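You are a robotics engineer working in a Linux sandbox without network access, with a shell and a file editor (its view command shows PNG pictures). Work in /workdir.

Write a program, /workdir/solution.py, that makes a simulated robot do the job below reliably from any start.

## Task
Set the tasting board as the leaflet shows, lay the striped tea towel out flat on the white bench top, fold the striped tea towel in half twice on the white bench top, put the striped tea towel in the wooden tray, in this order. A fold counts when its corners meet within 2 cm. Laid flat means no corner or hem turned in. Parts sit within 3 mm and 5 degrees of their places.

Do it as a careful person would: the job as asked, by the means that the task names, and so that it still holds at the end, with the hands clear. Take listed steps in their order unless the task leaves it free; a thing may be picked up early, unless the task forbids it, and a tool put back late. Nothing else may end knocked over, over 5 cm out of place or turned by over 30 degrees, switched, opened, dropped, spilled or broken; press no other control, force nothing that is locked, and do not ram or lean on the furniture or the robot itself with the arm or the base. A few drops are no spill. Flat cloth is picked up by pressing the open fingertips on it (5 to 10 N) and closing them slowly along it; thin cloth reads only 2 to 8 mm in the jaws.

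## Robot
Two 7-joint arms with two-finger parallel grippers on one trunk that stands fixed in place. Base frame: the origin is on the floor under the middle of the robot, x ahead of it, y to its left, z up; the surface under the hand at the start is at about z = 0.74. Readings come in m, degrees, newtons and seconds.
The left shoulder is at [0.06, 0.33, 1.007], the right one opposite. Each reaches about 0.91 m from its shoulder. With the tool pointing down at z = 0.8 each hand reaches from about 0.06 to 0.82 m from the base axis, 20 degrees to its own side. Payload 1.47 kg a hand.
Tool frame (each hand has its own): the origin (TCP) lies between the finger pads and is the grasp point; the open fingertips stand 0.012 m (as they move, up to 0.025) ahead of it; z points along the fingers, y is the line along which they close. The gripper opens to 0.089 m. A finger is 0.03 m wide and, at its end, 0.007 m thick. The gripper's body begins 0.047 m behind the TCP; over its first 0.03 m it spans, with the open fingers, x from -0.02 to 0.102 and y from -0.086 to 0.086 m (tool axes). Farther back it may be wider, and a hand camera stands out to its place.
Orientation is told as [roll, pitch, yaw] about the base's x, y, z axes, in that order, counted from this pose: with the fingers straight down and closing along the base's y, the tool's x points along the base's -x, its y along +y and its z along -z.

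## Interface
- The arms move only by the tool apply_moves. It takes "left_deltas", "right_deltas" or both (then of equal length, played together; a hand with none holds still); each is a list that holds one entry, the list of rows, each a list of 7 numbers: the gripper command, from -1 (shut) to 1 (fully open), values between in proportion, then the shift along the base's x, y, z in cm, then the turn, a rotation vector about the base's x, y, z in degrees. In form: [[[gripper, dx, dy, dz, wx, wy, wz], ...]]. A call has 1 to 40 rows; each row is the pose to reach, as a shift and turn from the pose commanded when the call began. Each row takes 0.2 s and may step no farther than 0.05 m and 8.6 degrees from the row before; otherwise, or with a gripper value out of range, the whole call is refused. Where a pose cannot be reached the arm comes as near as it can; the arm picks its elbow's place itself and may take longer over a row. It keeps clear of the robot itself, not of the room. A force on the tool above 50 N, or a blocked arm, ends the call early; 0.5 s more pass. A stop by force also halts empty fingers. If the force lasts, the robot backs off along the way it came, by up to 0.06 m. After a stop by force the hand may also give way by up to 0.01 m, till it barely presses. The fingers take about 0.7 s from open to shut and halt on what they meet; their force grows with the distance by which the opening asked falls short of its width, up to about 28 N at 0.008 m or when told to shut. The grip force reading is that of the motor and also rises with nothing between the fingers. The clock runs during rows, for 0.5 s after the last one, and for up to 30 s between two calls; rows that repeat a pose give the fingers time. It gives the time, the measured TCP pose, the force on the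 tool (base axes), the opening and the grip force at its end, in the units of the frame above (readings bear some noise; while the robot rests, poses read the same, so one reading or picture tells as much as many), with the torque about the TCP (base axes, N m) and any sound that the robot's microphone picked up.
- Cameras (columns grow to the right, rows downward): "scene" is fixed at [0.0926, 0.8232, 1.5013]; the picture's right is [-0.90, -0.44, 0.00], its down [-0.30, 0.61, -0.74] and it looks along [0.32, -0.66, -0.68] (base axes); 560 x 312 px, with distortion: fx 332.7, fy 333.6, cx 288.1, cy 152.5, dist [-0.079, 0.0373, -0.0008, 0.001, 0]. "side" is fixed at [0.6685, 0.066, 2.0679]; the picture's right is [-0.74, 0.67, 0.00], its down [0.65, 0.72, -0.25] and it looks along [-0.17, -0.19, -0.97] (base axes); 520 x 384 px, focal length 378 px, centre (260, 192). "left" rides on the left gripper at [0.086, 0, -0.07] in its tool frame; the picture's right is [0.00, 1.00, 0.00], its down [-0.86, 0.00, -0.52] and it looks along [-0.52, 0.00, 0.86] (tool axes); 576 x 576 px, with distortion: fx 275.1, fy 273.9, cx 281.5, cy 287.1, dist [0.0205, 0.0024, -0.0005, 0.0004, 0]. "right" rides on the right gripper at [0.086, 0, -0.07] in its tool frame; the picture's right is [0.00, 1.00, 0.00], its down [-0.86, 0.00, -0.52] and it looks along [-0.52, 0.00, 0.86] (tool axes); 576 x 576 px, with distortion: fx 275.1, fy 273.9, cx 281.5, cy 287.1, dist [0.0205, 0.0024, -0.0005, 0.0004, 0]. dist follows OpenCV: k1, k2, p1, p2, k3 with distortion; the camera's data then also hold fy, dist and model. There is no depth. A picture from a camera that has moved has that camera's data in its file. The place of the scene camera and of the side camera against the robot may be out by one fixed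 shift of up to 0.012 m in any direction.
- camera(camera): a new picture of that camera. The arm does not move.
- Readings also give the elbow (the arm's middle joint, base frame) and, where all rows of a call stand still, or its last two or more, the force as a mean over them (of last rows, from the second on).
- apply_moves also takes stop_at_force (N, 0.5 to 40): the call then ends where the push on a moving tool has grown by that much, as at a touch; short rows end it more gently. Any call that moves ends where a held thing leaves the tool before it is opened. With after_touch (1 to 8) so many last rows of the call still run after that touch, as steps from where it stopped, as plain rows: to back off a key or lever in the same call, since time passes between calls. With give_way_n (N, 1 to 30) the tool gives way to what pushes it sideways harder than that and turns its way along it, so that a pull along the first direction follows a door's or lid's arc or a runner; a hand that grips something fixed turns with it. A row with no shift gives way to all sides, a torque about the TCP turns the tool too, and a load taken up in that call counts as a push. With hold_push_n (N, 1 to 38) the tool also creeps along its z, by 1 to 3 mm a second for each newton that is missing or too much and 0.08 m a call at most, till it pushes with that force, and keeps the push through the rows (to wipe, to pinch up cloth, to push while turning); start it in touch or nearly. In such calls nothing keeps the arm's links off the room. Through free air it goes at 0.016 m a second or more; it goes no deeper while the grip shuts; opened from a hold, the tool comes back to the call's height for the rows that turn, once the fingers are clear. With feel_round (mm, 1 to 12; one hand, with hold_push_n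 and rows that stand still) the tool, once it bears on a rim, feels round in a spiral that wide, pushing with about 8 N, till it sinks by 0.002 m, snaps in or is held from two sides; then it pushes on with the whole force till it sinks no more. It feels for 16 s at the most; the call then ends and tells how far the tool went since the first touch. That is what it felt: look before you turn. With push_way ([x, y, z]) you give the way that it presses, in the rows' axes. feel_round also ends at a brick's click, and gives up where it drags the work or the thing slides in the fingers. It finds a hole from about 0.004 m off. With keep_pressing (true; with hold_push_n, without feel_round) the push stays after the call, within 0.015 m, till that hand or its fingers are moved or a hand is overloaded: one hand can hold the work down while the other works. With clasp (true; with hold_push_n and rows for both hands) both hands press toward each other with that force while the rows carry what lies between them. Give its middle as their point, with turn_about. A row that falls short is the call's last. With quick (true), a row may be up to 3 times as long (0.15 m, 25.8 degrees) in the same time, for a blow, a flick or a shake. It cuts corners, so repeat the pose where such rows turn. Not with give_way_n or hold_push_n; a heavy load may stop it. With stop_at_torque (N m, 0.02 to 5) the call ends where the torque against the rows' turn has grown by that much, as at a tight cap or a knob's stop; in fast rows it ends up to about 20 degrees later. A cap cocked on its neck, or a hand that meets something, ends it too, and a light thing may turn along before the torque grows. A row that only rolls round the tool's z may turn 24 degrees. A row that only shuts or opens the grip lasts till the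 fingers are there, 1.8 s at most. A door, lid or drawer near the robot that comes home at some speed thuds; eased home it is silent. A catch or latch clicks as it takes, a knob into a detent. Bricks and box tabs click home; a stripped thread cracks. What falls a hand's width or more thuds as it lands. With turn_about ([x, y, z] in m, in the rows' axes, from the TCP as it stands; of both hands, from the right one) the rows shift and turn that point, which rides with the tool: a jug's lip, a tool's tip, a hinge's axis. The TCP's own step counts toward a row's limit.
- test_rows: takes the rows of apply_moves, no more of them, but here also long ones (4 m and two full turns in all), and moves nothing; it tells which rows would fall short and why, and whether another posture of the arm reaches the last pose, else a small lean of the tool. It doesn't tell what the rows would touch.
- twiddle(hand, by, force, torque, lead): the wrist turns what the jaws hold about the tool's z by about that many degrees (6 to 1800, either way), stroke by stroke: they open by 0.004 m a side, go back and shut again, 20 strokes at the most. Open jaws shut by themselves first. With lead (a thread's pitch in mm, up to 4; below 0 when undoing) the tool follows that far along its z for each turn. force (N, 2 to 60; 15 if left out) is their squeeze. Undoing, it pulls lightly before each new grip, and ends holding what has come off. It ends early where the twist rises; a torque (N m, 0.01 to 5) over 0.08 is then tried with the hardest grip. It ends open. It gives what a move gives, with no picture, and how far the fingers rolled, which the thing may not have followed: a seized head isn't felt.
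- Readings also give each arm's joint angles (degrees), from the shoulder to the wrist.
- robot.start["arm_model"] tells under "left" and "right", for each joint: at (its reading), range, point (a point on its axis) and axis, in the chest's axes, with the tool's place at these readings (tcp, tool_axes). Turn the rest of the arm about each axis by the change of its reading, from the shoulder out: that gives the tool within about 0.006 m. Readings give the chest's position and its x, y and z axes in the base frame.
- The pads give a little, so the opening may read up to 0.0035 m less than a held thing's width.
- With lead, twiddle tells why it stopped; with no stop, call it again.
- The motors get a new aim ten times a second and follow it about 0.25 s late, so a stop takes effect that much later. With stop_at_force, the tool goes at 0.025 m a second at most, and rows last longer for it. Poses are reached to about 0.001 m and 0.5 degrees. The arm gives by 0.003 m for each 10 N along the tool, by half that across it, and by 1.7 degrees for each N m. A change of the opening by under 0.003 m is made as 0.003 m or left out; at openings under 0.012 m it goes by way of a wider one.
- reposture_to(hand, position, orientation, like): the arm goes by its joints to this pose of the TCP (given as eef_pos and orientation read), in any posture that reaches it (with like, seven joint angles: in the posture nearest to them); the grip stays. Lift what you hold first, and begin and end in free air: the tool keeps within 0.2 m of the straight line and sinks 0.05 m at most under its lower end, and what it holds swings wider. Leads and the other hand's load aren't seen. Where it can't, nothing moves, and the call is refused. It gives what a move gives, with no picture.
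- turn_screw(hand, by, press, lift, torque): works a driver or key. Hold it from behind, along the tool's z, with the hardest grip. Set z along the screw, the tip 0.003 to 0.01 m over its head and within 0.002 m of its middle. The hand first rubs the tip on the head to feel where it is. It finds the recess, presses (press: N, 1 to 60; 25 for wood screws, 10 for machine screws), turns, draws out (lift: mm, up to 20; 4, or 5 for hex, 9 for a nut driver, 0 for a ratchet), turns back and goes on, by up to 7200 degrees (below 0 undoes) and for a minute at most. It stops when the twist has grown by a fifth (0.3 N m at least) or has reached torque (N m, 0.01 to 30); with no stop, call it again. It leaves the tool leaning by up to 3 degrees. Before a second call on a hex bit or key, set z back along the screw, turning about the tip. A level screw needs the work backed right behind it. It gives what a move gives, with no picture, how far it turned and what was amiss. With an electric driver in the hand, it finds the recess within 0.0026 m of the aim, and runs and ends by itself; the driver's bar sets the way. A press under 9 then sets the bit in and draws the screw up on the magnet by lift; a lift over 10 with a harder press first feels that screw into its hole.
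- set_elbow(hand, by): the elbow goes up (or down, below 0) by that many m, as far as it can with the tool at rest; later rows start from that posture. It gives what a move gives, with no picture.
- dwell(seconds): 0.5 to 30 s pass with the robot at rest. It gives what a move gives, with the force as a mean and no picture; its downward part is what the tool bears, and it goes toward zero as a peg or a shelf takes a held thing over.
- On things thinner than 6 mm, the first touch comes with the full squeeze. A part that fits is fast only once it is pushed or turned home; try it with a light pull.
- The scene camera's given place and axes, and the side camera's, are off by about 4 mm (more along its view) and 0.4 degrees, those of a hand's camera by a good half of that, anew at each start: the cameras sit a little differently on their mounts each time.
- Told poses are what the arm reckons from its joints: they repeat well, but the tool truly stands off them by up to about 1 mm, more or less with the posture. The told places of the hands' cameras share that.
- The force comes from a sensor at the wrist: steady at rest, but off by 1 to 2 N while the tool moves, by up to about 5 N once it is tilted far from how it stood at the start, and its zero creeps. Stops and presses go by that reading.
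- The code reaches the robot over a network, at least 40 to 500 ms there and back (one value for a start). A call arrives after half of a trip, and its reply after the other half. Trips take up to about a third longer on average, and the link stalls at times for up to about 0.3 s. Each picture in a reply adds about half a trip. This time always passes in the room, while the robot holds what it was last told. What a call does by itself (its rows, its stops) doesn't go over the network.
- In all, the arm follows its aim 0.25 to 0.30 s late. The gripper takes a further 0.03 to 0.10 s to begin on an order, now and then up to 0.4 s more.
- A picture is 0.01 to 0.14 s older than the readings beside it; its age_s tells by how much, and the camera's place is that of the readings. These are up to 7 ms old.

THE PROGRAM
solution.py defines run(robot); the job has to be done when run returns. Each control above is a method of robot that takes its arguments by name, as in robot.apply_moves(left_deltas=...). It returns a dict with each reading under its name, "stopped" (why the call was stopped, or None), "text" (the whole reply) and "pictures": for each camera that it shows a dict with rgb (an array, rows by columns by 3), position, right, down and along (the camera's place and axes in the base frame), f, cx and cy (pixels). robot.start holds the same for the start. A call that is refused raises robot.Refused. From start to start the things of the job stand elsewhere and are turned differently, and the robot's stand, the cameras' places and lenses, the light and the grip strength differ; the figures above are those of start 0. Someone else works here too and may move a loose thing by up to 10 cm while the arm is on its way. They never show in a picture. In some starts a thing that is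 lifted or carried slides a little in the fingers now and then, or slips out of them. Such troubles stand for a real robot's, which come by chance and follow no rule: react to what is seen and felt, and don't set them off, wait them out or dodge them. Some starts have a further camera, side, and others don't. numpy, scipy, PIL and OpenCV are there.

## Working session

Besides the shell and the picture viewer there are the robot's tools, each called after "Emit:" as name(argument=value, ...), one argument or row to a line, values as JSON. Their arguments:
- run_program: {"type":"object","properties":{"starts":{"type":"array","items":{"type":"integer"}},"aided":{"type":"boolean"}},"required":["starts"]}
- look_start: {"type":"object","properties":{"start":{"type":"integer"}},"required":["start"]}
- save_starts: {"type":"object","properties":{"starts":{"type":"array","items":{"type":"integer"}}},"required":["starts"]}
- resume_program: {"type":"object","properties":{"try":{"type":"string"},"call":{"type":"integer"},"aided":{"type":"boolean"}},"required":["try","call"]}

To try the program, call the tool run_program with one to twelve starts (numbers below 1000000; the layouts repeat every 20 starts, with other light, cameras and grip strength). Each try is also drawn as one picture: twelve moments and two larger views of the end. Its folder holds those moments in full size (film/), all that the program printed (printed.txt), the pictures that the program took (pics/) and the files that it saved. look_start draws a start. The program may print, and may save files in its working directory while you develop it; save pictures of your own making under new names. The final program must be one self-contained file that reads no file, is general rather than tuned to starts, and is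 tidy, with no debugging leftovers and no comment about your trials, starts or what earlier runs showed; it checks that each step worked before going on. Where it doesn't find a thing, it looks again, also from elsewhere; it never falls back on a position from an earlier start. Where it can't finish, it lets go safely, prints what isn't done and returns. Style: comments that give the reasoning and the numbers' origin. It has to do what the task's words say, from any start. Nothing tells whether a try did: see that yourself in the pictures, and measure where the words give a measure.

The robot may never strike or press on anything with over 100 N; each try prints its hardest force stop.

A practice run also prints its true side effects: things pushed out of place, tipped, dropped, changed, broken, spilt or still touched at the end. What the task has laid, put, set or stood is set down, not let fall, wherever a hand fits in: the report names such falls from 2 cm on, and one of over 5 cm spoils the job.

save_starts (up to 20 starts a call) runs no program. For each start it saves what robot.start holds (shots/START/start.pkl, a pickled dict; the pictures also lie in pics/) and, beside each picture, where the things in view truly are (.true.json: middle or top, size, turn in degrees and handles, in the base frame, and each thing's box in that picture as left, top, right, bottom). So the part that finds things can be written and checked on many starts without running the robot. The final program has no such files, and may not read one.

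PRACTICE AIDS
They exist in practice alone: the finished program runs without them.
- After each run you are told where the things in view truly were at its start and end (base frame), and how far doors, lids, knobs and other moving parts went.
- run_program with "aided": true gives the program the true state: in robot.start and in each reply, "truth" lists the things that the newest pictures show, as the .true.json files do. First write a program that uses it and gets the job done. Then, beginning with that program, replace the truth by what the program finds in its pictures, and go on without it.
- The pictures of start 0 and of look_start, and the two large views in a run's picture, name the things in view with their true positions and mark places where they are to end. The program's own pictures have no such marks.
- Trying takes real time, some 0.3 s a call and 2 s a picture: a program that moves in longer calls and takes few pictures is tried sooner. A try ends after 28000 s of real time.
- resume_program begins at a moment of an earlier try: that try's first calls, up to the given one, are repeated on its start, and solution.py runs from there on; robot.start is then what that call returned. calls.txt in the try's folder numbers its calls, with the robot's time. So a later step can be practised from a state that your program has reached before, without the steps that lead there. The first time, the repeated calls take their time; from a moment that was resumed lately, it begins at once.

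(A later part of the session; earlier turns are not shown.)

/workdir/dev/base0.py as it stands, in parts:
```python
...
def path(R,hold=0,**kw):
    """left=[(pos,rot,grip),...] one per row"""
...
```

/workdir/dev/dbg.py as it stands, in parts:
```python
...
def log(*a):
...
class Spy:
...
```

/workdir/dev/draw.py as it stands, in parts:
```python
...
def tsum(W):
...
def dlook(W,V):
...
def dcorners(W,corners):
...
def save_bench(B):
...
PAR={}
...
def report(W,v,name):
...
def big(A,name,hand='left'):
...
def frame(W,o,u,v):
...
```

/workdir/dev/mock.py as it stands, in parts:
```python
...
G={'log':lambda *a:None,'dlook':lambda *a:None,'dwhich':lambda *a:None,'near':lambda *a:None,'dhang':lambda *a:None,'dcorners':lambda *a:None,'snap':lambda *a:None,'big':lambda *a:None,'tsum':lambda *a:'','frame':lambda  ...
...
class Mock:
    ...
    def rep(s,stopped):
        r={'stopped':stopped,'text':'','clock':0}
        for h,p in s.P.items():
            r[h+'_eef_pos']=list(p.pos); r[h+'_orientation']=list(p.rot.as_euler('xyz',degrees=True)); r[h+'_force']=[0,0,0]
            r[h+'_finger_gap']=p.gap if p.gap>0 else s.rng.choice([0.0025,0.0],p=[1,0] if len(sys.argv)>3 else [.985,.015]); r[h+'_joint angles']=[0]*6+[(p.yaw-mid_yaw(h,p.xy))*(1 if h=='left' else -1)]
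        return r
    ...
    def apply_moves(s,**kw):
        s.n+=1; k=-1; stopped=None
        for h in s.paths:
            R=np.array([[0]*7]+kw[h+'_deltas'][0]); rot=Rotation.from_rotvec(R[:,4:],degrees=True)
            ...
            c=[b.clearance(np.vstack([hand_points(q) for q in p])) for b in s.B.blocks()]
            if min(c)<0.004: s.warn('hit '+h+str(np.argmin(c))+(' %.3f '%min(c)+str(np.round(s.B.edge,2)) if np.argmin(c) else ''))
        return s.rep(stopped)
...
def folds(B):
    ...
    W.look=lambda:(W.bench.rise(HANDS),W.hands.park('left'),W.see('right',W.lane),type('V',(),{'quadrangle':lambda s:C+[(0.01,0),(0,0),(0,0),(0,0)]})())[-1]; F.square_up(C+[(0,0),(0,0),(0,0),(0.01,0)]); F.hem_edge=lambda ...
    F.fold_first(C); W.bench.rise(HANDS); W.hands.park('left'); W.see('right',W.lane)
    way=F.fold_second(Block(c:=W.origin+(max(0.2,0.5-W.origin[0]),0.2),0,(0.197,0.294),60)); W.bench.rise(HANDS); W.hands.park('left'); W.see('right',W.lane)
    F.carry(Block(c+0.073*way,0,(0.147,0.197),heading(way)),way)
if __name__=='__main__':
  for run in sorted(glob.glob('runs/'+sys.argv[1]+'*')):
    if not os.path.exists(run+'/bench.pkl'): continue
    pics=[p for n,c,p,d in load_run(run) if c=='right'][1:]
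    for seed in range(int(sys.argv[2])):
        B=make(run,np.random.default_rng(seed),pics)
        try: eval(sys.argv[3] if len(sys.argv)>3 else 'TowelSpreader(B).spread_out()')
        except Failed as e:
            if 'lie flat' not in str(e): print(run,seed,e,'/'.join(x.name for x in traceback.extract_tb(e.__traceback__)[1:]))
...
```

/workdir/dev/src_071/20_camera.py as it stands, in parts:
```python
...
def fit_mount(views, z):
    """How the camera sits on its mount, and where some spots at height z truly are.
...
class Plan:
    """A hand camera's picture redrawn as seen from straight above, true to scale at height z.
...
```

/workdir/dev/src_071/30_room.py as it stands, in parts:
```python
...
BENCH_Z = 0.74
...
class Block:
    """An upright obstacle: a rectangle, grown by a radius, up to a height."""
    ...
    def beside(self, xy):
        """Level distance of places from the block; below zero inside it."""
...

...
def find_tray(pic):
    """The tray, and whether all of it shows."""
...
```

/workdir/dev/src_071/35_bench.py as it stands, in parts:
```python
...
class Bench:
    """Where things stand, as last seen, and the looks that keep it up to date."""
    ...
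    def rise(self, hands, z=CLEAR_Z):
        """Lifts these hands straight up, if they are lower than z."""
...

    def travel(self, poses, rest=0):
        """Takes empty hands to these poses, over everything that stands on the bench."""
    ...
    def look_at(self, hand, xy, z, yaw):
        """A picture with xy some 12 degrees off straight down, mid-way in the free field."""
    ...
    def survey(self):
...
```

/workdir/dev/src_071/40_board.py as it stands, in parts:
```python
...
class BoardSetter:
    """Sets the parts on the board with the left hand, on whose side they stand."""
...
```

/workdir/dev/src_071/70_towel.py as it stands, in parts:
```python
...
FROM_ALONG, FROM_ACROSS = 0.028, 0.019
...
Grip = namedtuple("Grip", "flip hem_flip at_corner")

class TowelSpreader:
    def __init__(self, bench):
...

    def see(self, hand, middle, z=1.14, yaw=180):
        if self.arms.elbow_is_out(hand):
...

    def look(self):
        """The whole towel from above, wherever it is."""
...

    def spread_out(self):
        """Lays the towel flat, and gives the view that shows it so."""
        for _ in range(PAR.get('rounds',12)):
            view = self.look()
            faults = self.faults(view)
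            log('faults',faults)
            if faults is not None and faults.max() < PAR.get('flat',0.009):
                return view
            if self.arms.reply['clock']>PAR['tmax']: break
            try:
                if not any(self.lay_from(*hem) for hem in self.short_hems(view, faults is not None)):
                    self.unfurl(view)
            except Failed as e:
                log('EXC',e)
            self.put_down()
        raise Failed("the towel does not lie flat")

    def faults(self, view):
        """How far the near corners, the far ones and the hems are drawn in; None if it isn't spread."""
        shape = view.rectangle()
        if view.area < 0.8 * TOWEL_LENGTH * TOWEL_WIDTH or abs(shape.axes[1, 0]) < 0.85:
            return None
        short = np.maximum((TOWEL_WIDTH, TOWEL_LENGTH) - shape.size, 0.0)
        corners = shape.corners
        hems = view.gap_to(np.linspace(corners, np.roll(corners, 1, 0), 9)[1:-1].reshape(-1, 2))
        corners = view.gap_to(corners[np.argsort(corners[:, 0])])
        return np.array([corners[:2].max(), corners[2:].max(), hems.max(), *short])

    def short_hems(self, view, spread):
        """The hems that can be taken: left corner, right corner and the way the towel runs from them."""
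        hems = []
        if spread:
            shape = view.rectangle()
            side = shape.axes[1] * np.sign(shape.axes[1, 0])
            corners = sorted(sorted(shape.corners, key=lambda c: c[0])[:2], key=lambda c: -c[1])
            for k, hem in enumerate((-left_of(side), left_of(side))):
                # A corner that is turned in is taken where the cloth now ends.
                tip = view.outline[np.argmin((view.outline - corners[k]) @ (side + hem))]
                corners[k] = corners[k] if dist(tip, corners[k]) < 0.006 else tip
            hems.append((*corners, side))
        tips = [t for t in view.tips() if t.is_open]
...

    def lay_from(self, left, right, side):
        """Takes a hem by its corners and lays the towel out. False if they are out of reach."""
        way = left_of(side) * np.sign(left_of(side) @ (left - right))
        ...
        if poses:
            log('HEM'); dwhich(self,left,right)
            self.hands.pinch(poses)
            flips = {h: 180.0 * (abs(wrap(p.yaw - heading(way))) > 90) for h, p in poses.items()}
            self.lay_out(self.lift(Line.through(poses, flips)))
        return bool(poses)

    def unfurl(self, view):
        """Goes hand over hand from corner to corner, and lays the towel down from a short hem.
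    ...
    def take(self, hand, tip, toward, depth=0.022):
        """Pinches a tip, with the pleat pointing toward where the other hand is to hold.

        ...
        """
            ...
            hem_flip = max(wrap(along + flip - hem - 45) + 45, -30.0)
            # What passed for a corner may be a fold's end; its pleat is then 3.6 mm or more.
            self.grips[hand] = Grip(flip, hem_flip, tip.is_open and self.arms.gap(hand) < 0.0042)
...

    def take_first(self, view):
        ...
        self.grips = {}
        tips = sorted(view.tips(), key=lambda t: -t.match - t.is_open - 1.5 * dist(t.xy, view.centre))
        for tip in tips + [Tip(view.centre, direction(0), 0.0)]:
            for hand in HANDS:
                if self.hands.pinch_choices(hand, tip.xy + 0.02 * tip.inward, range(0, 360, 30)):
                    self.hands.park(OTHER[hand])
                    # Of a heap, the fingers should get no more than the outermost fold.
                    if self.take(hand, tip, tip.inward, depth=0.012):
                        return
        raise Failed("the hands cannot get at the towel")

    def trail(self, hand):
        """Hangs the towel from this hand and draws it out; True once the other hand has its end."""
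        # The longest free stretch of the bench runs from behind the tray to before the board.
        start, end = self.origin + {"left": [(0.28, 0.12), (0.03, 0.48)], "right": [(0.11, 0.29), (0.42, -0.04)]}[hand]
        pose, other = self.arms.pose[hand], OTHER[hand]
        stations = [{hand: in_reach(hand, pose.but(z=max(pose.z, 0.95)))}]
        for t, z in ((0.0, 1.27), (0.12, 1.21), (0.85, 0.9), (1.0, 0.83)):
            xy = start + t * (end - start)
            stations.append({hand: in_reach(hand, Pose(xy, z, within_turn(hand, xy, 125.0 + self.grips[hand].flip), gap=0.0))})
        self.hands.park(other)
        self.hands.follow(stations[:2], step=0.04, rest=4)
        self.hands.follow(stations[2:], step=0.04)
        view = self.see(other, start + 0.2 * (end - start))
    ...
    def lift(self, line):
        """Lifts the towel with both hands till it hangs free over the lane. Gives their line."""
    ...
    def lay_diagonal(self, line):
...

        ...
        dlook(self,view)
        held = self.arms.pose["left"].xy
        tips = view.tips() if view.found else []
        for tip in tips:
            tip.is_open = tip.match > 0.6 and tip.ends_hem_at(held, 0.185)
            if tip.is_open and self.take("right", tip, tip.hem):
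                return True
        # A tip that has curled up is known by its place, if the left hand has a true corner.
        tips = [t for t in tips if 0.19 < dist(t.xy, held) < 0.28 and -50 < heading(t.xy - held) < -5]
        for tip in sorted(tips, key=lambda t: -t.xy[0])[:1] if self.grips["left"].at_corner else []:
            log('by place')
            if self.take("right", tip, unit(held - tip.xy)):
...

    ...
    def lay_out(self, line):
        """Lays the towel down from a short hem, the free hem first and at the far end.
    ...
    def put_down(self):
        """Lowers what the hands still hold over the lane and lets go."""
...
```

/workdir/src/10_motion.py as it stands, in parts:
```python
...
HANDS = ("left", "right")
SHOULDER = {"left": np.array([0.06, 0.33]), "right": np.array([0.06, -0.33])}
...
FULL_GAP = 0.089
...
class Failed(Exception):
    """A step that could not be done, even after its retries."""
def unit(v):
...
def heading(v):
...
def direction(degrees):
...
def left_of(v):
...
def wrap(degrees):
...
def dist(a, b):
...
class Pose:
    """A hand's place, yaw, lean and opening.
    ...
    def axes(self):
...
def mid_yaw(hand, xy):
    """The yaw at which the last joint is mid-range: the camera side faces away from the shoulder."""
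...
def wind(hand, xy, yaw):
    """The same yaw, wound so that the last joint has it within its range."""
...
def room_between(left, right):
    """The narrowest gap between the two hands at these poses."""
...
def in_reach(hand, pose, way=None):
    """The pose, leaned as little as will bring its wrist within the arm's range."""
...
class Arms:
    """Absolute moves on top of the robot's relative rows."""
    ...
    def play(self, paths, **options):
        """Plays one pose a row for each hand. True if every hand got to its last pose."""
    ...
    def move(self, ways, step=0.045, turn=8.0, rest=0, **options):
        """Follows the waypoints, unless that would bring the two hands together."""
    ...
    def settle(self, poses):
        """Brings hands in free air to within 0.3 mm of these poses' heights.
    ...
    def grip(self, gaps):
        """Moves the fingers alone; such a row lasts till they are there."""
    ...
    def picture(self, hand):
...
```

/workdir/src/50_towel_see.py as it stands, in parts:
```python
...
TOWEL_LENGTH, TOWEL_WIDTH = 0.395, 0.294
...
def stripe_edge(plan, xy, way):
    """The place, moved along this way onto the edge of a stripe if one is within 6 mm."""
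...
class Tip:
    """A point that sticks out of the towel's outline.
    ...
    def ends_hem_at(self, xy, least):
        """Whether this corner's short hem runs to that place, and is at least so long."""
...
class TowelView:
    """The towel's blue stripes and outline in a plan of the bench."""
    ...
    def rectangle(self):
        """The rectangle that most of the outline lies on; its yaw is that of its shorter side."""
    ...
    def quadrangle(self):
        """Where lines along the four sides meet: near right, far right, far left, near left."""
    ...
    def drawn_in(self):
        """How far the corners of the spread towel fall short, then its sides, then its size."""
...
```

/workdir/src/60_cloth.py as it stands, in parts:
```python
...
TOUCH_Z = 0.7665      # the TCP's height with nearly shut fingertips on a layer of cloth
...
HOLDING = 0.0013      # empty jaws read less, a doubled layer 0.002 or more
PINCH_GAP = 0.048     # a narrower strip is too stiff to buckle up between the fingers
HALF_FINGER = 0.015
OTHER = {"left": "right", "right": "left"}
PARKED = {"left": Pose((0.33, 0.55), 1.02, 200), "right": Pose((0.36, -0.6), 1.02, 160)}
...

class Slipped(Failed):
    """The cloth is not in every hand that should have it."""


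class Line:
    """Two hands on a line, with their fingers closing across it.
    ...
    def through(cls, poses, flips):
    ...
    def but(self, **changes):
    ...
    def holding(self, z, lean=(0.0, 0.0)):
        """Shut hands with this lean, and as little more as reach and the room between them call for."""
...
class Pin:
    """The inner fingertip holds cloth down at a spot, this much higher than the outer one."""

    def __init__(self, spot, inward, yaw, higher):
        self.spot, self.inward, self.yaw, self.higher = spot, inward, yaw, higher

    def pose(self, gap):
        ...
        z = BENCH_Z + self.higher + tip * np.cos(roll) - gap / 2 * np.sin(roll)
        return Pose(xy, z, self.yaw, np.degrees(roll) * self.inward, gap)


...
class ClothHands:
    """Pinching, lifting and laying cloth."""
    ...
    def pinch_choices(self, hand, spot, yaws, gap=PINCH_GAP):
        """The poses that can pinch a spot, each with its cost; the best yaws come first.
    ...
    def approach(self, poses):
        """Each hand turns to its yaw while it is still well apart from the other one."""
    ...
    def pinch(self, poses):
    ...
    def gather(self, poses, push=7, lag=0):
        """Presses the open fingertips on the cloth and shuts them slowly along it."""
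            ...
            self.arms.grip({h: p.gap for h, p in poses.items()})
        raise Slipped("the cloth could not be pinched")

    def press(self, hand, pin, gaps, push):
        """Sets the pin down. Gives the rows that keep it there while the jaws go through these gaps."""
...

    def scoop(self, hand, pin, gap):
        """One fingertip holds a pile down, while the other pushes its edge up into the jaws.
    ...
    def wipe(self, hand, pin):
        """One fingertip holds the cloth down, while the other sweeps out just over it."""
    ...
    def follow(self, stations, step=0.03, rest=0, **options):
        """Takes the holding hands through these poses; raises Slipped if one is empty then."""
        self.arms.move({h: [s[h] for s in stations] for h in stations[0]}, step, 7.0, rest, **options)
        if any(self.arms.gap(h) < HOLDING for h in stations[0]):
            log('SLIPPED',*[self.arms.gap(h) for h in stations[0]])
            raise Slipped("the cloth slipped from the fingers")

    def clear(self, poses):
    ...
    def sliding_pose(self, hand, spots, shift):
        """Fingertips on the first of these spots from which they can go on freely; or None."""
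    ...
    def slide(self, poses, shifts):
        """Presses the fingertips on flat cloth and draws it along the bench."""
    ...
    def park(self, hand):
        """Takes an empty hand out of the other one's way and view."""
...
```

```bash
cd /workdir && python3 - <<'P'
s=open('src/70_towel.py').read()
a=s.index("class TowelSpreader:"); b=s.index("    def see(")
s=s[:a]+'''# What a flat towel may seem to lack at its four corners, along a side, in length and in width.
# A corner that is turned in by one centimetre shows 9 mm or more.
FLAT_WITHIN = np.array([0.0075] * 4 + [0.008, 0.011, 0.012])


class TowelSpreader:
    def __init__(self, bench):
        self.bench, self.arms, self.hands = bench, bench.arms, ClothHands(bench)
        # The towel has room only with its length along x, in the lane between tray and board.
        # Places on the bench count from the lane's near right corner.
        self.origin = np.array([bench.edge + 0.018, bench.tray.corners[:, 1].max()])
        width = bench.board.corners[:, 1].min() - self.origin[1]
        self.middle = min(width / 2, 0.185)
        self.lane = self.origin + (TOWEL_LENGTH / 2, self.middle)
        self.grips = {}      # of the hands that hold, in the order of taking hold
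        self.tried = []      # the places at which the towel has been picked up
        self.diagonals = 0   # how often it has been laid down by one

'''+s[b:]
a=s.index("    def spread_out("); b=s.index("    def short_hems(")
s=s[:a]+'''    def spread_out(self):
        """Lays the towel flat, and gives the view that shows it so."""
        flawed, by_hem = 0, False
        for _ in range(16):
            if self.arms.reply['clock']>PAR['tmax']: break
            try:
                view = self.look()
                if view.is_spread:
                    view = self.wipe_corners(view)
                if view.is_spread:
                    log('faults',np.round(1e3*view.drawn_in()))
                    # Pinches leave creases, so a trace of a curl has to be borne in the end.
                    if (view.drawn_in() < FLAT_WITHIN * (1 + 0.15 * max(flawed - 1, 0))).all():
                        return view
                    flawed += 1
                # A hem that did not spread the towel was a fold. What stays tucked under comes
                # to the top when the towel is turned over.
                hems = self.short_hems(view) if view.is_spread or not by_hem else []
                lay = self.lay_away if view.is_spread and by_hem and flawed % 2 == 0 else self.lay_out
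                by_hem = any(self.lay_from(*hem, lay) for hem in hems)
                if not by_hem:
                    self.unfurl(view)
            except Failed as e:
                log('EXC',e)
                by_hem = False
            self.put_down()
        raise Failed("the towel does not lie flat")

    def wipe_corners(self, view):
        """Wipes out the corners that are turned in. Gives the view after that."""
        corners, wiped = view.quadrangle(), False
        for k, lack in enumerate(view.drawn_in()[:4]):
            inward = unit(unit(corners[k - 1] - corners[k]) + unit(corners[k - 3] - corners[k]))
            # A flap's tip lies as far inside its fold as the corner's place is outside.
            spot = corners[k] + (2 * lack + 0.032) * inward
            for hand in sorted(HANDS, key=lambda h: dist(SHOULDER[h], spot)) if FLAT_WITHIN[k] < lack < 0.045 else []:
                yaws = sorted((heading(inward) + 90, heading(inward) - 90), key=lambda y: abs(wrap(y - mid_yaw(hand, spot))))
                choices = self.hands.pinch_choices(hand, spot - 0.045 * inward, yaws, FULL_GAP)
                if choices:
                    pose = choices[0][1]
                    log('WIPE',k,hand[0],lack)
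                    self.hands.park(OTHER[hand])
                    self.hands.wipe(hand, Pin(spot, inward, pose.yaw, -0.002, pose.lean))
                    wiped = True
                    break
        return self.look() if wiped else view

'''+s[b:]
s=s.replace("def short_hems(self, view, spread):","def short_hems(self, view):").replace("""        hems = []
        if spread:""","""        hems = []
        if view.is_spread:""")
s=s.replace('''    def lay_from(self, left, right, side):
        """Takes a hem by its corners and lays the towel out. False if they are out of reach."""''','''    def lay_from(self, left, right, side, lay):
        """Takes a hem by its corners and lays the towel down so. False if they are out of reach."""''')
s=s.replace("""            log('HEM'); dwhich""","""            log('HEM',lay.__name__); dwhich""")
s=s.replace("self.lay_out(self.lift(Line.through(poses, flips)))","lay(self.lift(Line.through(poses, flips)))")
s=s.replace("""            # What passed for a corner may be a fold's end; its pleat is then 3.6 mm or more.""","""            # What passed for a corner may be a fold's end; its pleat is then twice as thick.""")
s=s.replace('''        tips = sorted(view.tips(), key=lambda t: -t.match - t.is_open - 1.5 * dist(t.xy, view.centre))
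        for tip in tips + [Tip(view.centre, direction(0), 0.0)]:
''','''        tips = sorted(view.tips(), key=lambda t: sum(dist(t.xy, xy) < 0.015 for xy in self.tried[-3:])
                      - t.match - t.is_open - 1.5 * dist(t.xy, view.centre))
        for tip in tips + [Tip(view.centre, direction(0), 0.0)]:
''').replace('''                    self.hands.park(OTHER[hand])
                    # Of a heap, the fingers should get no more than the outermost fold.
                    if self.take(hand, tip, tip.inward, depth=0.012):
                        return
        raise Failed("the hands cannot get at the towel")
''','''                    self.hands.park(OTHER[hand])
                    self.tried.append(tip.xy)
                    # Of a heap, the fingers should get no more than the outermost fold.
                    if self.take(hand, tip, tip.inward, depth=0.012):
                        return
        if self.bench.tray.beside(view.centre) > 0.0:
            raise Failed("the hands cannot get at the towel")
        self.take_from_tray(view)

    def take_from_tray(self, view):
        """Pinches the towel as near its middle as the tray's walls let the hand come."""
        tray = self.bench.tray
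        room = tray.size / 2 - 0.06
        spot = tray.xy + np.clip(tray.axes @ (view.centre - tray.xy), -room, room) @ tray.axes
        self.hands.park("left")
        self.hands.pinch({"right": Pose(spot, TOUCH_Z + 0.02, 180.0, gap=PINCH_GAP)})
        self.grips["right"] = Grip(0.0, 0.0, False)
''')
s=s.replace("""        held = self.arms.pose["left"].xy
        tips = view.tips() if view.found else []
        for tip in tips:
            tip.is_open = tip.match > 0.6 and tip.ends_hem_at(held, 0.185)
""","""        self.diagonals += 1
        held = self.arms.pose["left"].xy
        tips = view.tips() if view.found else []
        for tip in tips:
            tip.is_open = tip.match > 0.6 and tip.ends_hem_at(held, 0.15 if tip.match > 0.8 else 0.185)
""").replace("""        # A tip that has curled up is known by its place, if the left hand has a true corner.
        tips = [t for t in tips if 0.19 < dist(t.xy, held) < 0.28 and -50 < heading(t.xy - held) < -5]
        for tip in sorted(tips, key=lambda t: -t.xy[0])[:1] if self.grips["left"].at_corner else []:
""","""        # A tip that has curled up is known by its place. Pinching it creases it for good, so the
        # other diagonal is tried first.
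        tips = [t for t in tips if 0.15 < dist(t.xy, held) < 0.29 and -53 < heading(t.xy - held) < 0]
        tips.sort(key=lambda t: -t.xy @ direction(20) - 0.05 * t.match)
        for tip in tips[:1] if self.diagonals > 1 else []:
""")
open('src/70_towel.py','w').write(s)

s=open('src/60_cloth.py').read()
s=s.replace('''    def __init__(self, spot, inward, yaw, higher):
        self.spot, self.inward, self.yaw, self.higher = spot, inward, yaw, higher
''','''    def __init__(self, spot, inward, yaw, higher, pitch=(0.0, 0.0)):
        self.spot, self.inward, self.yaw, self.higher = spot, inward, yaw, higher
        self.pitch = np.array(pitch)
''').replace('''        return Pose(xy, z, self.yaw, np.degrees(roll) * self.inward, gap)
''','''        return Pose(xy - tip * np.radians(self.pitch), z + 0.0002 * np.linalg.norm(self.pitch), self.yaw,
                    np.degrees(roll) * self.inward + self.pitch, gap)
''').replace("HALF_FINGER = 0.015\n","")
s=s.replace('''        """Takes the holding hands through these poses; raises Slipped if one is empty then."""
        self.arms.move({h: [s[h] for s in stations] for h in stations[0]}, step, 7.0, rest, **options)
        if any(self.arms.gap(h) < HOLDING for h in stations[0]):
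            log('SLIPPED',*[self.arms.gap(h) for h in stations[0]])
            raise Slipped("the cloth slipped from the fingers")
''','''        """Takes the holding hands through these poses, and checks that they still have the cloth."""
        self.arms.move({h: [s[h] for s in stations] for h in stations[0]}, step, 7.0, rest, **options)
        if any(self.arms.gap(h) < HOLDING for h in stations[0]):
            log('SLIPPED',*[self.arms.gap(h) for h in stations[0]])
            raise Failed("the cloth slipped from the fingers")
        if not options and any(dist(self.arms.pose[h].pos, p.pos) > 0.05 for h, p in stations[-1].items()):
            raise Failed("an arm was held up")
''').replace('''class Slipped(Failed):
    """The cloth is not in every hand that should have it."""


''','').replace('raise Slipped("the cloth could not be pinched")','raise Failed("the cloth could not be pinched")')
s=s.replace('''    def press(self, hand, pin, gaps, push):''','''    def unpinch(self, gaps):
        """Opens the fingers along the cloth, which draws their pleats flat again."""
        self.arms.play({h: [self.arms.pose[h].but(gap=gap * share, xy=self.arms.pose[h].xy + (0.0002 * (k % 2), 0))
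                            for k, share in enumerate((0.25, 0.4, 0.55, 0.7, 0.85, 1, 1.1, 1.1))]
                        for h, gap in gaps.items()}, hold_push_n=6)

    def press(self, hand, pin, gaps, push):''')
open('src/60_cloth.py','w').write(s)
P
cat > src/80_fold.py <<'P'


# ---------------------------------------------------------------------------- folding the towel

ONCE_FOLDED, TWICE_FOLDED = np.array([0.197, 0.293]), np.array([0.143, 0.197])   # as their blue measures
# A fold is drawn along the bench as it is lowered, so that its free ends trail. These are the
# hands' distances from the end and their heights; the ends at first only brush the ground.
FIRST_TRACK = ((0.24, 0.2), (0.18, 0.155), (0.048, 0.035), (0.013, 0.006), (0.0, 0.006))
SECOND_TRACK = ((0.26, 0.14), (0.245, 0.124), (0.17, 0.114), (0.14, 0.098), (0.048, 0.03), (0.013, 0.006), (0.0, 0.006))
TRAY_TRACK = ((0.21, 0.155), (0.19, 0.12), (0.11, 0.11), (0.095, 0.085), (0.04, 0.035), (0.012, 0.013), (0.0, 0.013))
# Where a pile bends up into the jaws, its bottom layer has the longest way and ends up short.
# Fingers that point back by this many degrees take nearly half of that bend out.
ROLL = 40.0
STRIP = 0.04   # of the folded towel, that the jaws take to carry it


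class TowelFolder:
    """Each fold is made by pinching both ends of the crease and lifting: the halves fall together."""

    def __init__(self, spreader):
        self.spreader, self.bench = spreader, spreader.bench
        self.arms, self.hands = spreader.arms, spreader.hands

    def calibrate(self, middle):
        """Sees the flat towel from three sides; that tells how the right camera sits."""
        self.arms.mount["right"] = np.zeros(6)
        views = [self.spreader.see("right", middle, z, yaw) for yaw, z in ((180, 1.08), (270, 1.13), (90, 1.13))]
        if not all(v.found and v.is_spread for v in views):
            raise Failed("the towel no longer lies flat")
        self.arms.mount["right"], corners = fit_mount([(v.plan.pic, v.quadrangle()) for v in views], BENCH_Z + 0.002)
        log('mount',self.arms.mount['right']); dcorners(self,corners)
        return corners

    def square_up(self, corners):
        """Hanging by one diagonal leaves the weave askew; a pull on the other one rights it."""
        for _ in range(3):
            short, long = sorted((corners[0::2], corners[1::2]), key=lambda ends: dist(*ends))
            lack = dist(*long) - dist(*short)
            log('LOOK lack',lack,tsum(self.spreader))
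            if lack < 0.007:
                break
            ends = dict(zip(HANDS, sorted(short, key=lambda c: -c[1])))
            out = {h: unit(ends[h] - ends[OTHER[h]]) for h in HANDS}
            shifts = {h: lack / 2 * out[h] for h in HANDS}
            insets = np.arange(0.045, 0.15, 0.015)
            poses = {h: self.hands.sliding_pose(h, ends[h] - np.outer(insets, out[h]), shifts[h]) for h in HANDS}
            if not all(poses.values()) or room_between(*poses.values()) < 0.015:
                break
            self.hands.slide(poses, shifts)
            corners = self.spreader.look().quadrangle()
        return corners

    def plan_line(self, line, gap):
        way = direction(line.heading)
        spots = dict(zip(HANDS, (line.middle + line.span / 2 * way, line.middle - line.span / 2 * way)))
        poses = self.hands.plan({h: self.hands.pinch_choices(h, xy, [line.heading + line.flips[h]], gap)
                                 for h, xy in spots.items()})
        if not poses:
            raise Failed("the towel's middle is out of reach")
        return poses

    def lay_crease(self, stations, way, by):
        """Takes the held crease through these poses, and lets it go so that it falls this way."""
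        self.hands.follow(stations[:1], step=0.025)
        self.arms.settle(stations[0])
        rel=frame(self,None,-way,left_of(way)); rel('hanging'); log(*[self.arms.gap(h) for h in stations[0]])
        self.hands.follow(stations[1:], step=0.017, rest=1)
        self.arms.grip({h: 0.02 for h in stations[0]})
        ahead = {h: p.but(xy=p.xy + by * way, gap=0.02) for h, p in stations[-1].items()}
        self.arms.move({h: [in_reach(h, p.but(z=p.z + up)) for up in (0.02, 0.07)] for h, p in ahead.items()}, step=0.015)
        rel('off')

    def fold_first(self, corners):
        """Lays the short hems together, and leaves the towel turned so that both hands can fold it again."""
        near_right, far_right, far_left, near_left = corners
        left, right = (near_left + far_left) / 2, (near_right + far_right) / 2
        line = Line((left + right) / 2, heading(left - right), dist(left, right) - 2 * FROM_ACROSS, dict.fromkeys(HANDS, 0.0))
        self.hands.pinch(self.plan_line(line, 0.05))
        self.hands.follow([line.holding(0.82), line.holding(0.985)], step=0.025, rest=1)
        way, origin = direction(240.0), self.spreader.origin
        end = origin + (max(0.19, 0.485 - origin[0]), max(0.19, -0.25 - origin[1])) + 0.085 * way
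        self.lay_crease([line.but(middle=end - back * way, heading=150.0).holding(TOUCH_Z + up)
                         for back, up in FIRST_TRACK], way, 0.025)

    def fold_second(self, view):
        """Lays the long edges together. Gives the way in which the new crease lies."""
        plan = Plan(view.plan.pic, BENCH_Z + 0.006, view.centre, 0.25)
        shape = TowelView(plan).rectangle()
        out = shape.axes[0] * np.sign(shape.axes[0, 1])
        across, half = left_of(out), shape.size[0] / 2
        rel=frame(self,shape.xy+half*out,-across,out); rel('before')
        # A stripe's edge runs along the very middle, and there alone both layers crease as one.
        spine, hem = (stripe_edge(plan, shape.xy + along * out, across) for along in (0.019 - half, half - 0.021))
        line = Line((spine + hem) / 2, heading(hem - spine), dist(spine, hem), {"left": 180.0, "right": 0.0})
        poses = {h: p.but(z=p.z + 0.002) for h, p in self.plan_line(line, 0.052).items()}
        self.hands.approach({h: p.but(z=p.z + 0.035) for h, p in poses.items()})
        for tries_left in (2, 1, 0):
            poses = {h: p.but(xy=stripe_edge(Plan(self.arms.picture(h), plan.z, p.xy, 0.03), p.xy, across))
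                     for h, p in poses.items()}
            log('own',*[round(-1e3*(p.xy-shape.xy)@across,1) for p in poses.values()])
            self.arms.move({h: p.but(z=p.z + 0.008) for h, p in poses.items()}, step=0.012, rest=1)
            # Closing first at the old crease, where the layers are joined, keeps them together.
            self.hands.gather(poses, push=8, lag=2); rel('shut'); big(self.arms,'3%d'%tries_left); big(self.arms,'3%d'%tries_left,'right')
            # A clean pleat of two layers reads 3.5 to 5.5 mm; a thicker one loses the lower layer.
            if not tries_left or all(self.arms.gap(h) < 0.0068 for h in HANDS):
                break
            self.hands.unpinch({h: p.gap for h, p in poses.items()})
            self.arms.move({h: p.but(z=p.z + 0.045) for h, p in poses.items()}, step=0.015, rest=2); rel('again')
        self.hands.follow([line.holding(0.82), line.holding(0.935)], step=0.025, rest=1)
        way, origin = direction(150.0), self.spreader.origin
        end = origin + (max(0.127, 0.44 - origin[0]), 0.226)
        self.lay_crease([line.but(middle=end - back * way, heading=60.0).holding(TOUCH_Z + up, -ROLL * way)
                         for back, up in SECOND_TRACK], way, 0.03)
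        return way

    def carry(self, shape, way):
        """Takes the folded towel by its crease, which lies this way, and draws it into the tray."""
        out = shape.axes[0] * np.sign(shape.axes[0] @ way)
        # A white stripe may hide the crease's edge, so the spot is measured from the free edge.
        free = TOWEL_WIDTH / 2 + 0.002 - STRIP
        spot = shape.xy + (free - shape.size[0] / 2) * out
        yaw = wind("right", spot, heading(out) + 90.0)
        self.hands.scoop("right", Pin(spot, -out, yaw, 0.0045), STRIP + 0.012)
        self.hands.follow([{"right": in_reach("right", Pose(spot - back * out, TOUCH_Z + up, yaw, gap=0.0))}
                           for back, up in ((0.005, 0.03), (0.04, 0.09), (0.06, free + 0.05))], step=0.02, rest=1)
        tray = self.bench.tray
        along = tray.axes[0] * np.sign(tray.axes[0, 1])
        yaw += wrap(heading(along) - heading(out))
        self.lay_crease([{"right": in_reach("right", Pose(tray.xy + (0.065 - back) * along, TOUCH_Z + up, yaw, -ROLL * along, 0.0))}
                         for back, up in TRAY_TRACK], along, 0.04)
P
cat > dev/f2.py <<'P'
def run(robot):
    S=Spy(robot); A=Arms(S); B=Bench(A)
    PAR.update(tmax=720,taut=1.2)
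    try:
        B.survey(); BoardSetter(B).run(); save_bench(B)
        W=TowelSpreader(B); log('TOWEL call',S.n,'origin',W.origin)
        F=TowelFolder(W)
        v=W.spread_out(); log('FLAT',A.reply['clock'],'call',S.n)
        F.fold_first(F.square_up(F.calibrate(v.centre)))
        v=W.look(); report(W,v,'f1')
        way=F.fold_second(v)
        v=W.look(); report(W,v,'f2'); closeup(W,v,'c1')
        B.find_tray(B.look_at('right',B.tray.xy,1.08,180)); log('tray',B.tray.xy,B.tray.yaw,B.tray.size)
        F.carry(v.rectangle(),way)
        v=W.see('right',B.tray.xy,1.05); dlook(W,v); report(W,v,'tray'); closeup(W,v,'c2')
    except Exception as e:
        import traceback; log(traceback.format_exc())
P
cat >> dev/draw.py <<'P'
def closeup(W,v,name):
    c=max(v.rectangle().corners,key=lambda c:c[0]-0.3*c[1]*(name=='c2'))
    W.bench.travel({'right':Pose(c+(-0.03,0),0.83,180)},rest=2); p=W.arms.picture('right'); cv2.imwrite(f'z{name}.jpg',p['rgb'][100:420,130:440,::-1])
P
python3 - <<'P'
s=open('/workdir/dev/mock.py').read()
s=s.replace("r[h+'_force']=[0,0,0]","r[h+'_force']=[0,0,0]; r[h+'_ft_torque']=[0,0,0]").replace("'snap':","'wide':lambda *a:None,'snap':")
a=s.index("    F.fold_first(C); W.bench"); b=s.index("if __name__")
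s=s[:a]+'''    F.fold_first(C); W.bench.rise(HANDS); W.hands.park('left'); W.see('right',W.lane)
    o=W.origin; c=o+(max(0.19,0.485-o[0]),max(0.19,-0.25-o[1]))+B.arms.robot.rng.uniform(-.012,.012,2); once=Block(c,0,(0.197,0.294),60+B.arms.robot.rng.uniform(-3,3))
    edge=lambda b:np.linspace(b.corners,np.roll(b.corners,1,0),15).reshape(-1,2)
    real=G['TowelView']; G['TowelView']=lambda p:type('V',(),{'rectangle':lambda s:once})(); G['stripe_edge']=lambda p,xy,w:xy
    try: way=F.fold_second(type('V',(),{'plan':type('P',(),{'pic':B.arms.picture('right')}),'centre':c}))
    finally: G['TowelView']=real
    W.bench.rise(HANDS); W.hands.park('left'); W.see('right',W.lane)
    twice=Block(o+(max(0.127,0.44-o[0]),0.226)-0.073*way,0,(0.143,0.197),-30)
    print(np.round(o,2),'once: board %.3f tray %.3f'%(B.board.beside(edge(once)).min(),B.tray.beside(edge(once)).min()),'swept %.3f'%B.board.beside(edge(once)+0.04*direction(60)).min(),'twice: %.3f'%B.board.beside(edge(twice)).min())
    F.carry(twice,way)
'''+s[b:]
s=s.replace("    if not os.path.exists(run+'/bench.pkl'): continue\n","    k=int(run.split('start')[1])%20\n    if not os.path.exists(run+'/bench.pkl') or k in SEEN: continue\n    SEEN.add(k); print(k,end=' ')\n").replace("W={}\n","W={}; SEEN=set()\n").replace("sorted(glob.glob('runs/'+sys.argv[1]+'*'))","sorted(glob.glob('runs/'+sys.argv[1]+'*'))[::-1]")
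s=s.replace("            if min(c)<0.004:","            if min(c)<0.004 and not (np.argmin(c)==0 and 'carry' in [x.name for x in traceback.extract_stack()]):")
open('/workdir/dev/mock.py','w').write(s)
P
time python3 dev/mock.py '0[2-4]' 1 'folds(B)'
```

```text
9 [ 0.37 -0.35] once: board 0.108 tray 0.034 swept 0.068 twice: 0.110
8 [ 0.32 -0.36] once: board 0.050 tray 0.034 swept 0.012 twice: 0.073
7 [ 0.22 -0.4 ] once: board 0.102 tray 0.042 swept 0.062 twice: 0.110
6 [ 0.37 -0.36] once: board 0.131 tray 0.034 swept 0.092 twice: 0.132
5 [ 0.36 -0.31] once: board 0.197 tray 0.036 swept 0.157 twice: 0.203
4 [ 0.22 -0.46] once: board 0.026 tray 0.058 swept -0.008 twice: 0.069
3 [ 0.27 -0.4 ] once: board 0.130 tray 0.034 swept 0.090 twice: 0.134
2 [ 0.27 -0.31] once: board 0.105 tray 0.034 swept 0.065 twice: 0.118
11 [ 0.22 -0.4 ] once: board 0.062 tray 0.042 swept 0.022 twice: 0.071
10 [ 0.22 -0.36] once: board 0.076 tray 0.039 swept 0.037 twice: 0.074
1 [ 0.22 -0.41] once: board 0.122 tray 0.041 swept 0.082 twice: 0.127
0 [ 0.21 -0.4 ] once: board 0.052 tray 0.039 swept 0.013 twice: 0.071
18 [ 0.22 -0.31] once: board 0.109 tray 0.039 swept 0.069 twice: 0.115
17 [ 0.31 -0.31] once: board 0.088 tray 0.034 swept 0.049 twice: 0.087
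14 [ 0.32 -0.36] once: board 0.075 tray 0.034 swept 0.036 twice: 0.076
13 [ 0.36 -0.26] once: board 0.072 tray 0.034 swept 0.032 twice: 0.081
('hit left6 -0.013 0.3', '<module>/fold_second/lay_crease/follow/move') 1
('hit left6 -0.013 0.3', '<module>/fold_second/lay_crease/grip/play') 1
('hit left6 -0.010 0.3', '<module>/fold_second/lay_crease/move/play') 1
('hit right4 0.001 0.2', '<module>/fold_first/lay_crease/follow/move') 1
('hit right4 0.001 0.2', '<module>/fold_first/lay_crease/settle/move') 1
('hit right4 -0.001 0.2', '<module>/fold_first/lay_crease/follow/move') 1
('hit left4 -0.031 0.2', '<module>/fold_second/lay_crease/follow/move') 1
('hit left4 -0.031 0.2', '<module>/fold_second/lay_crease/settle/move') 1
('hit left4 -0.026 0.2', '<module>/fold_second/lay_crease/follow/move') 1
('hit left4 -0.014 0.2', '<module>/fold_second/lay_crease/follow/move') 1
('hit left4 -0.014 0.2', '<module>/fold_second/lay_crease/settle/move') 1
('hit left4 -0.009 0.2', '<module>/fold_second/lay_crease/follow/move') 1
real	0m29.498s
user	0m28.868s
sys	0m1.102s
```

```bash
cd /workdir && ls && wc -l src/*.py dev/*.py | tail -60 && cat mk.sh
```

```text
__pycache__
dev
mk.sh
pics
runs
shots
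solution.py
src
start0
v
    71 dev/draw.py
    11 dev/f1.py
    17 dev/f2.py
    23 dev/fa.py
    37 dev/kin.py
    11 dev/lay.py
    19 dev/ld.py
    84 dev/mock.py
     6 dev/mont.py
    14 dev/ov.py
    13 dev/pin.py
    13 dev/r1.py
    33 dev/r10.py
    52 dev/r11.py
    21 dev/r12.py
    10 dev/r13.py
    17 dev/r14.py
    21 dev/r15.py
    22 dev/r2.py
    38 dev/r3.py
    50 dev/r4.py
    20 dev/r5.py
    46 dev/r6.py
    28 dev/r7.py
    46 dev/r8.py
    64 dev/r9.py
    26 dev/rc.py
    43 dev/rs.py
    15 dev/t2.py
    18 dev/t3.py
    13 dev/t4.py
    41 dev/t5.py
    10 dev/t6.py
    17 dev/t_diag.py
    12 dev/t_diag2.py
    21 dev/t_edge.py
    12 dev/t_f.py
    16 dev/t_m.py
    13 dev/t_moved.py
    12 dev/t_q.py
    26 dev/t_room.py
    14 dev/t_sep.py
    12 dev/t_sw.py
    11 dev/t_tips.py
    20 dev/t_tray.py
    22 dev/t_turn.py
    16 dev/vw.py
    12 dev/x1.py
     7 dev/x2.py
   115 dev/x3.py
   129 dev/x4.py
    44 dev/x5.py
    42 dev/x6.py
    27 dev/x7.py
    35 dev/x8.py
    68 dev/x_common.py
   114 dev/xc.py
    16 dev/zc.py
     5 dev/zl.py
  3810 total
#!/bin/bash
cd /workdir; cat src/[1-8]*.py dev/dbg.py "$@" > solution.py; python3 -m py_compile solution.py
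```

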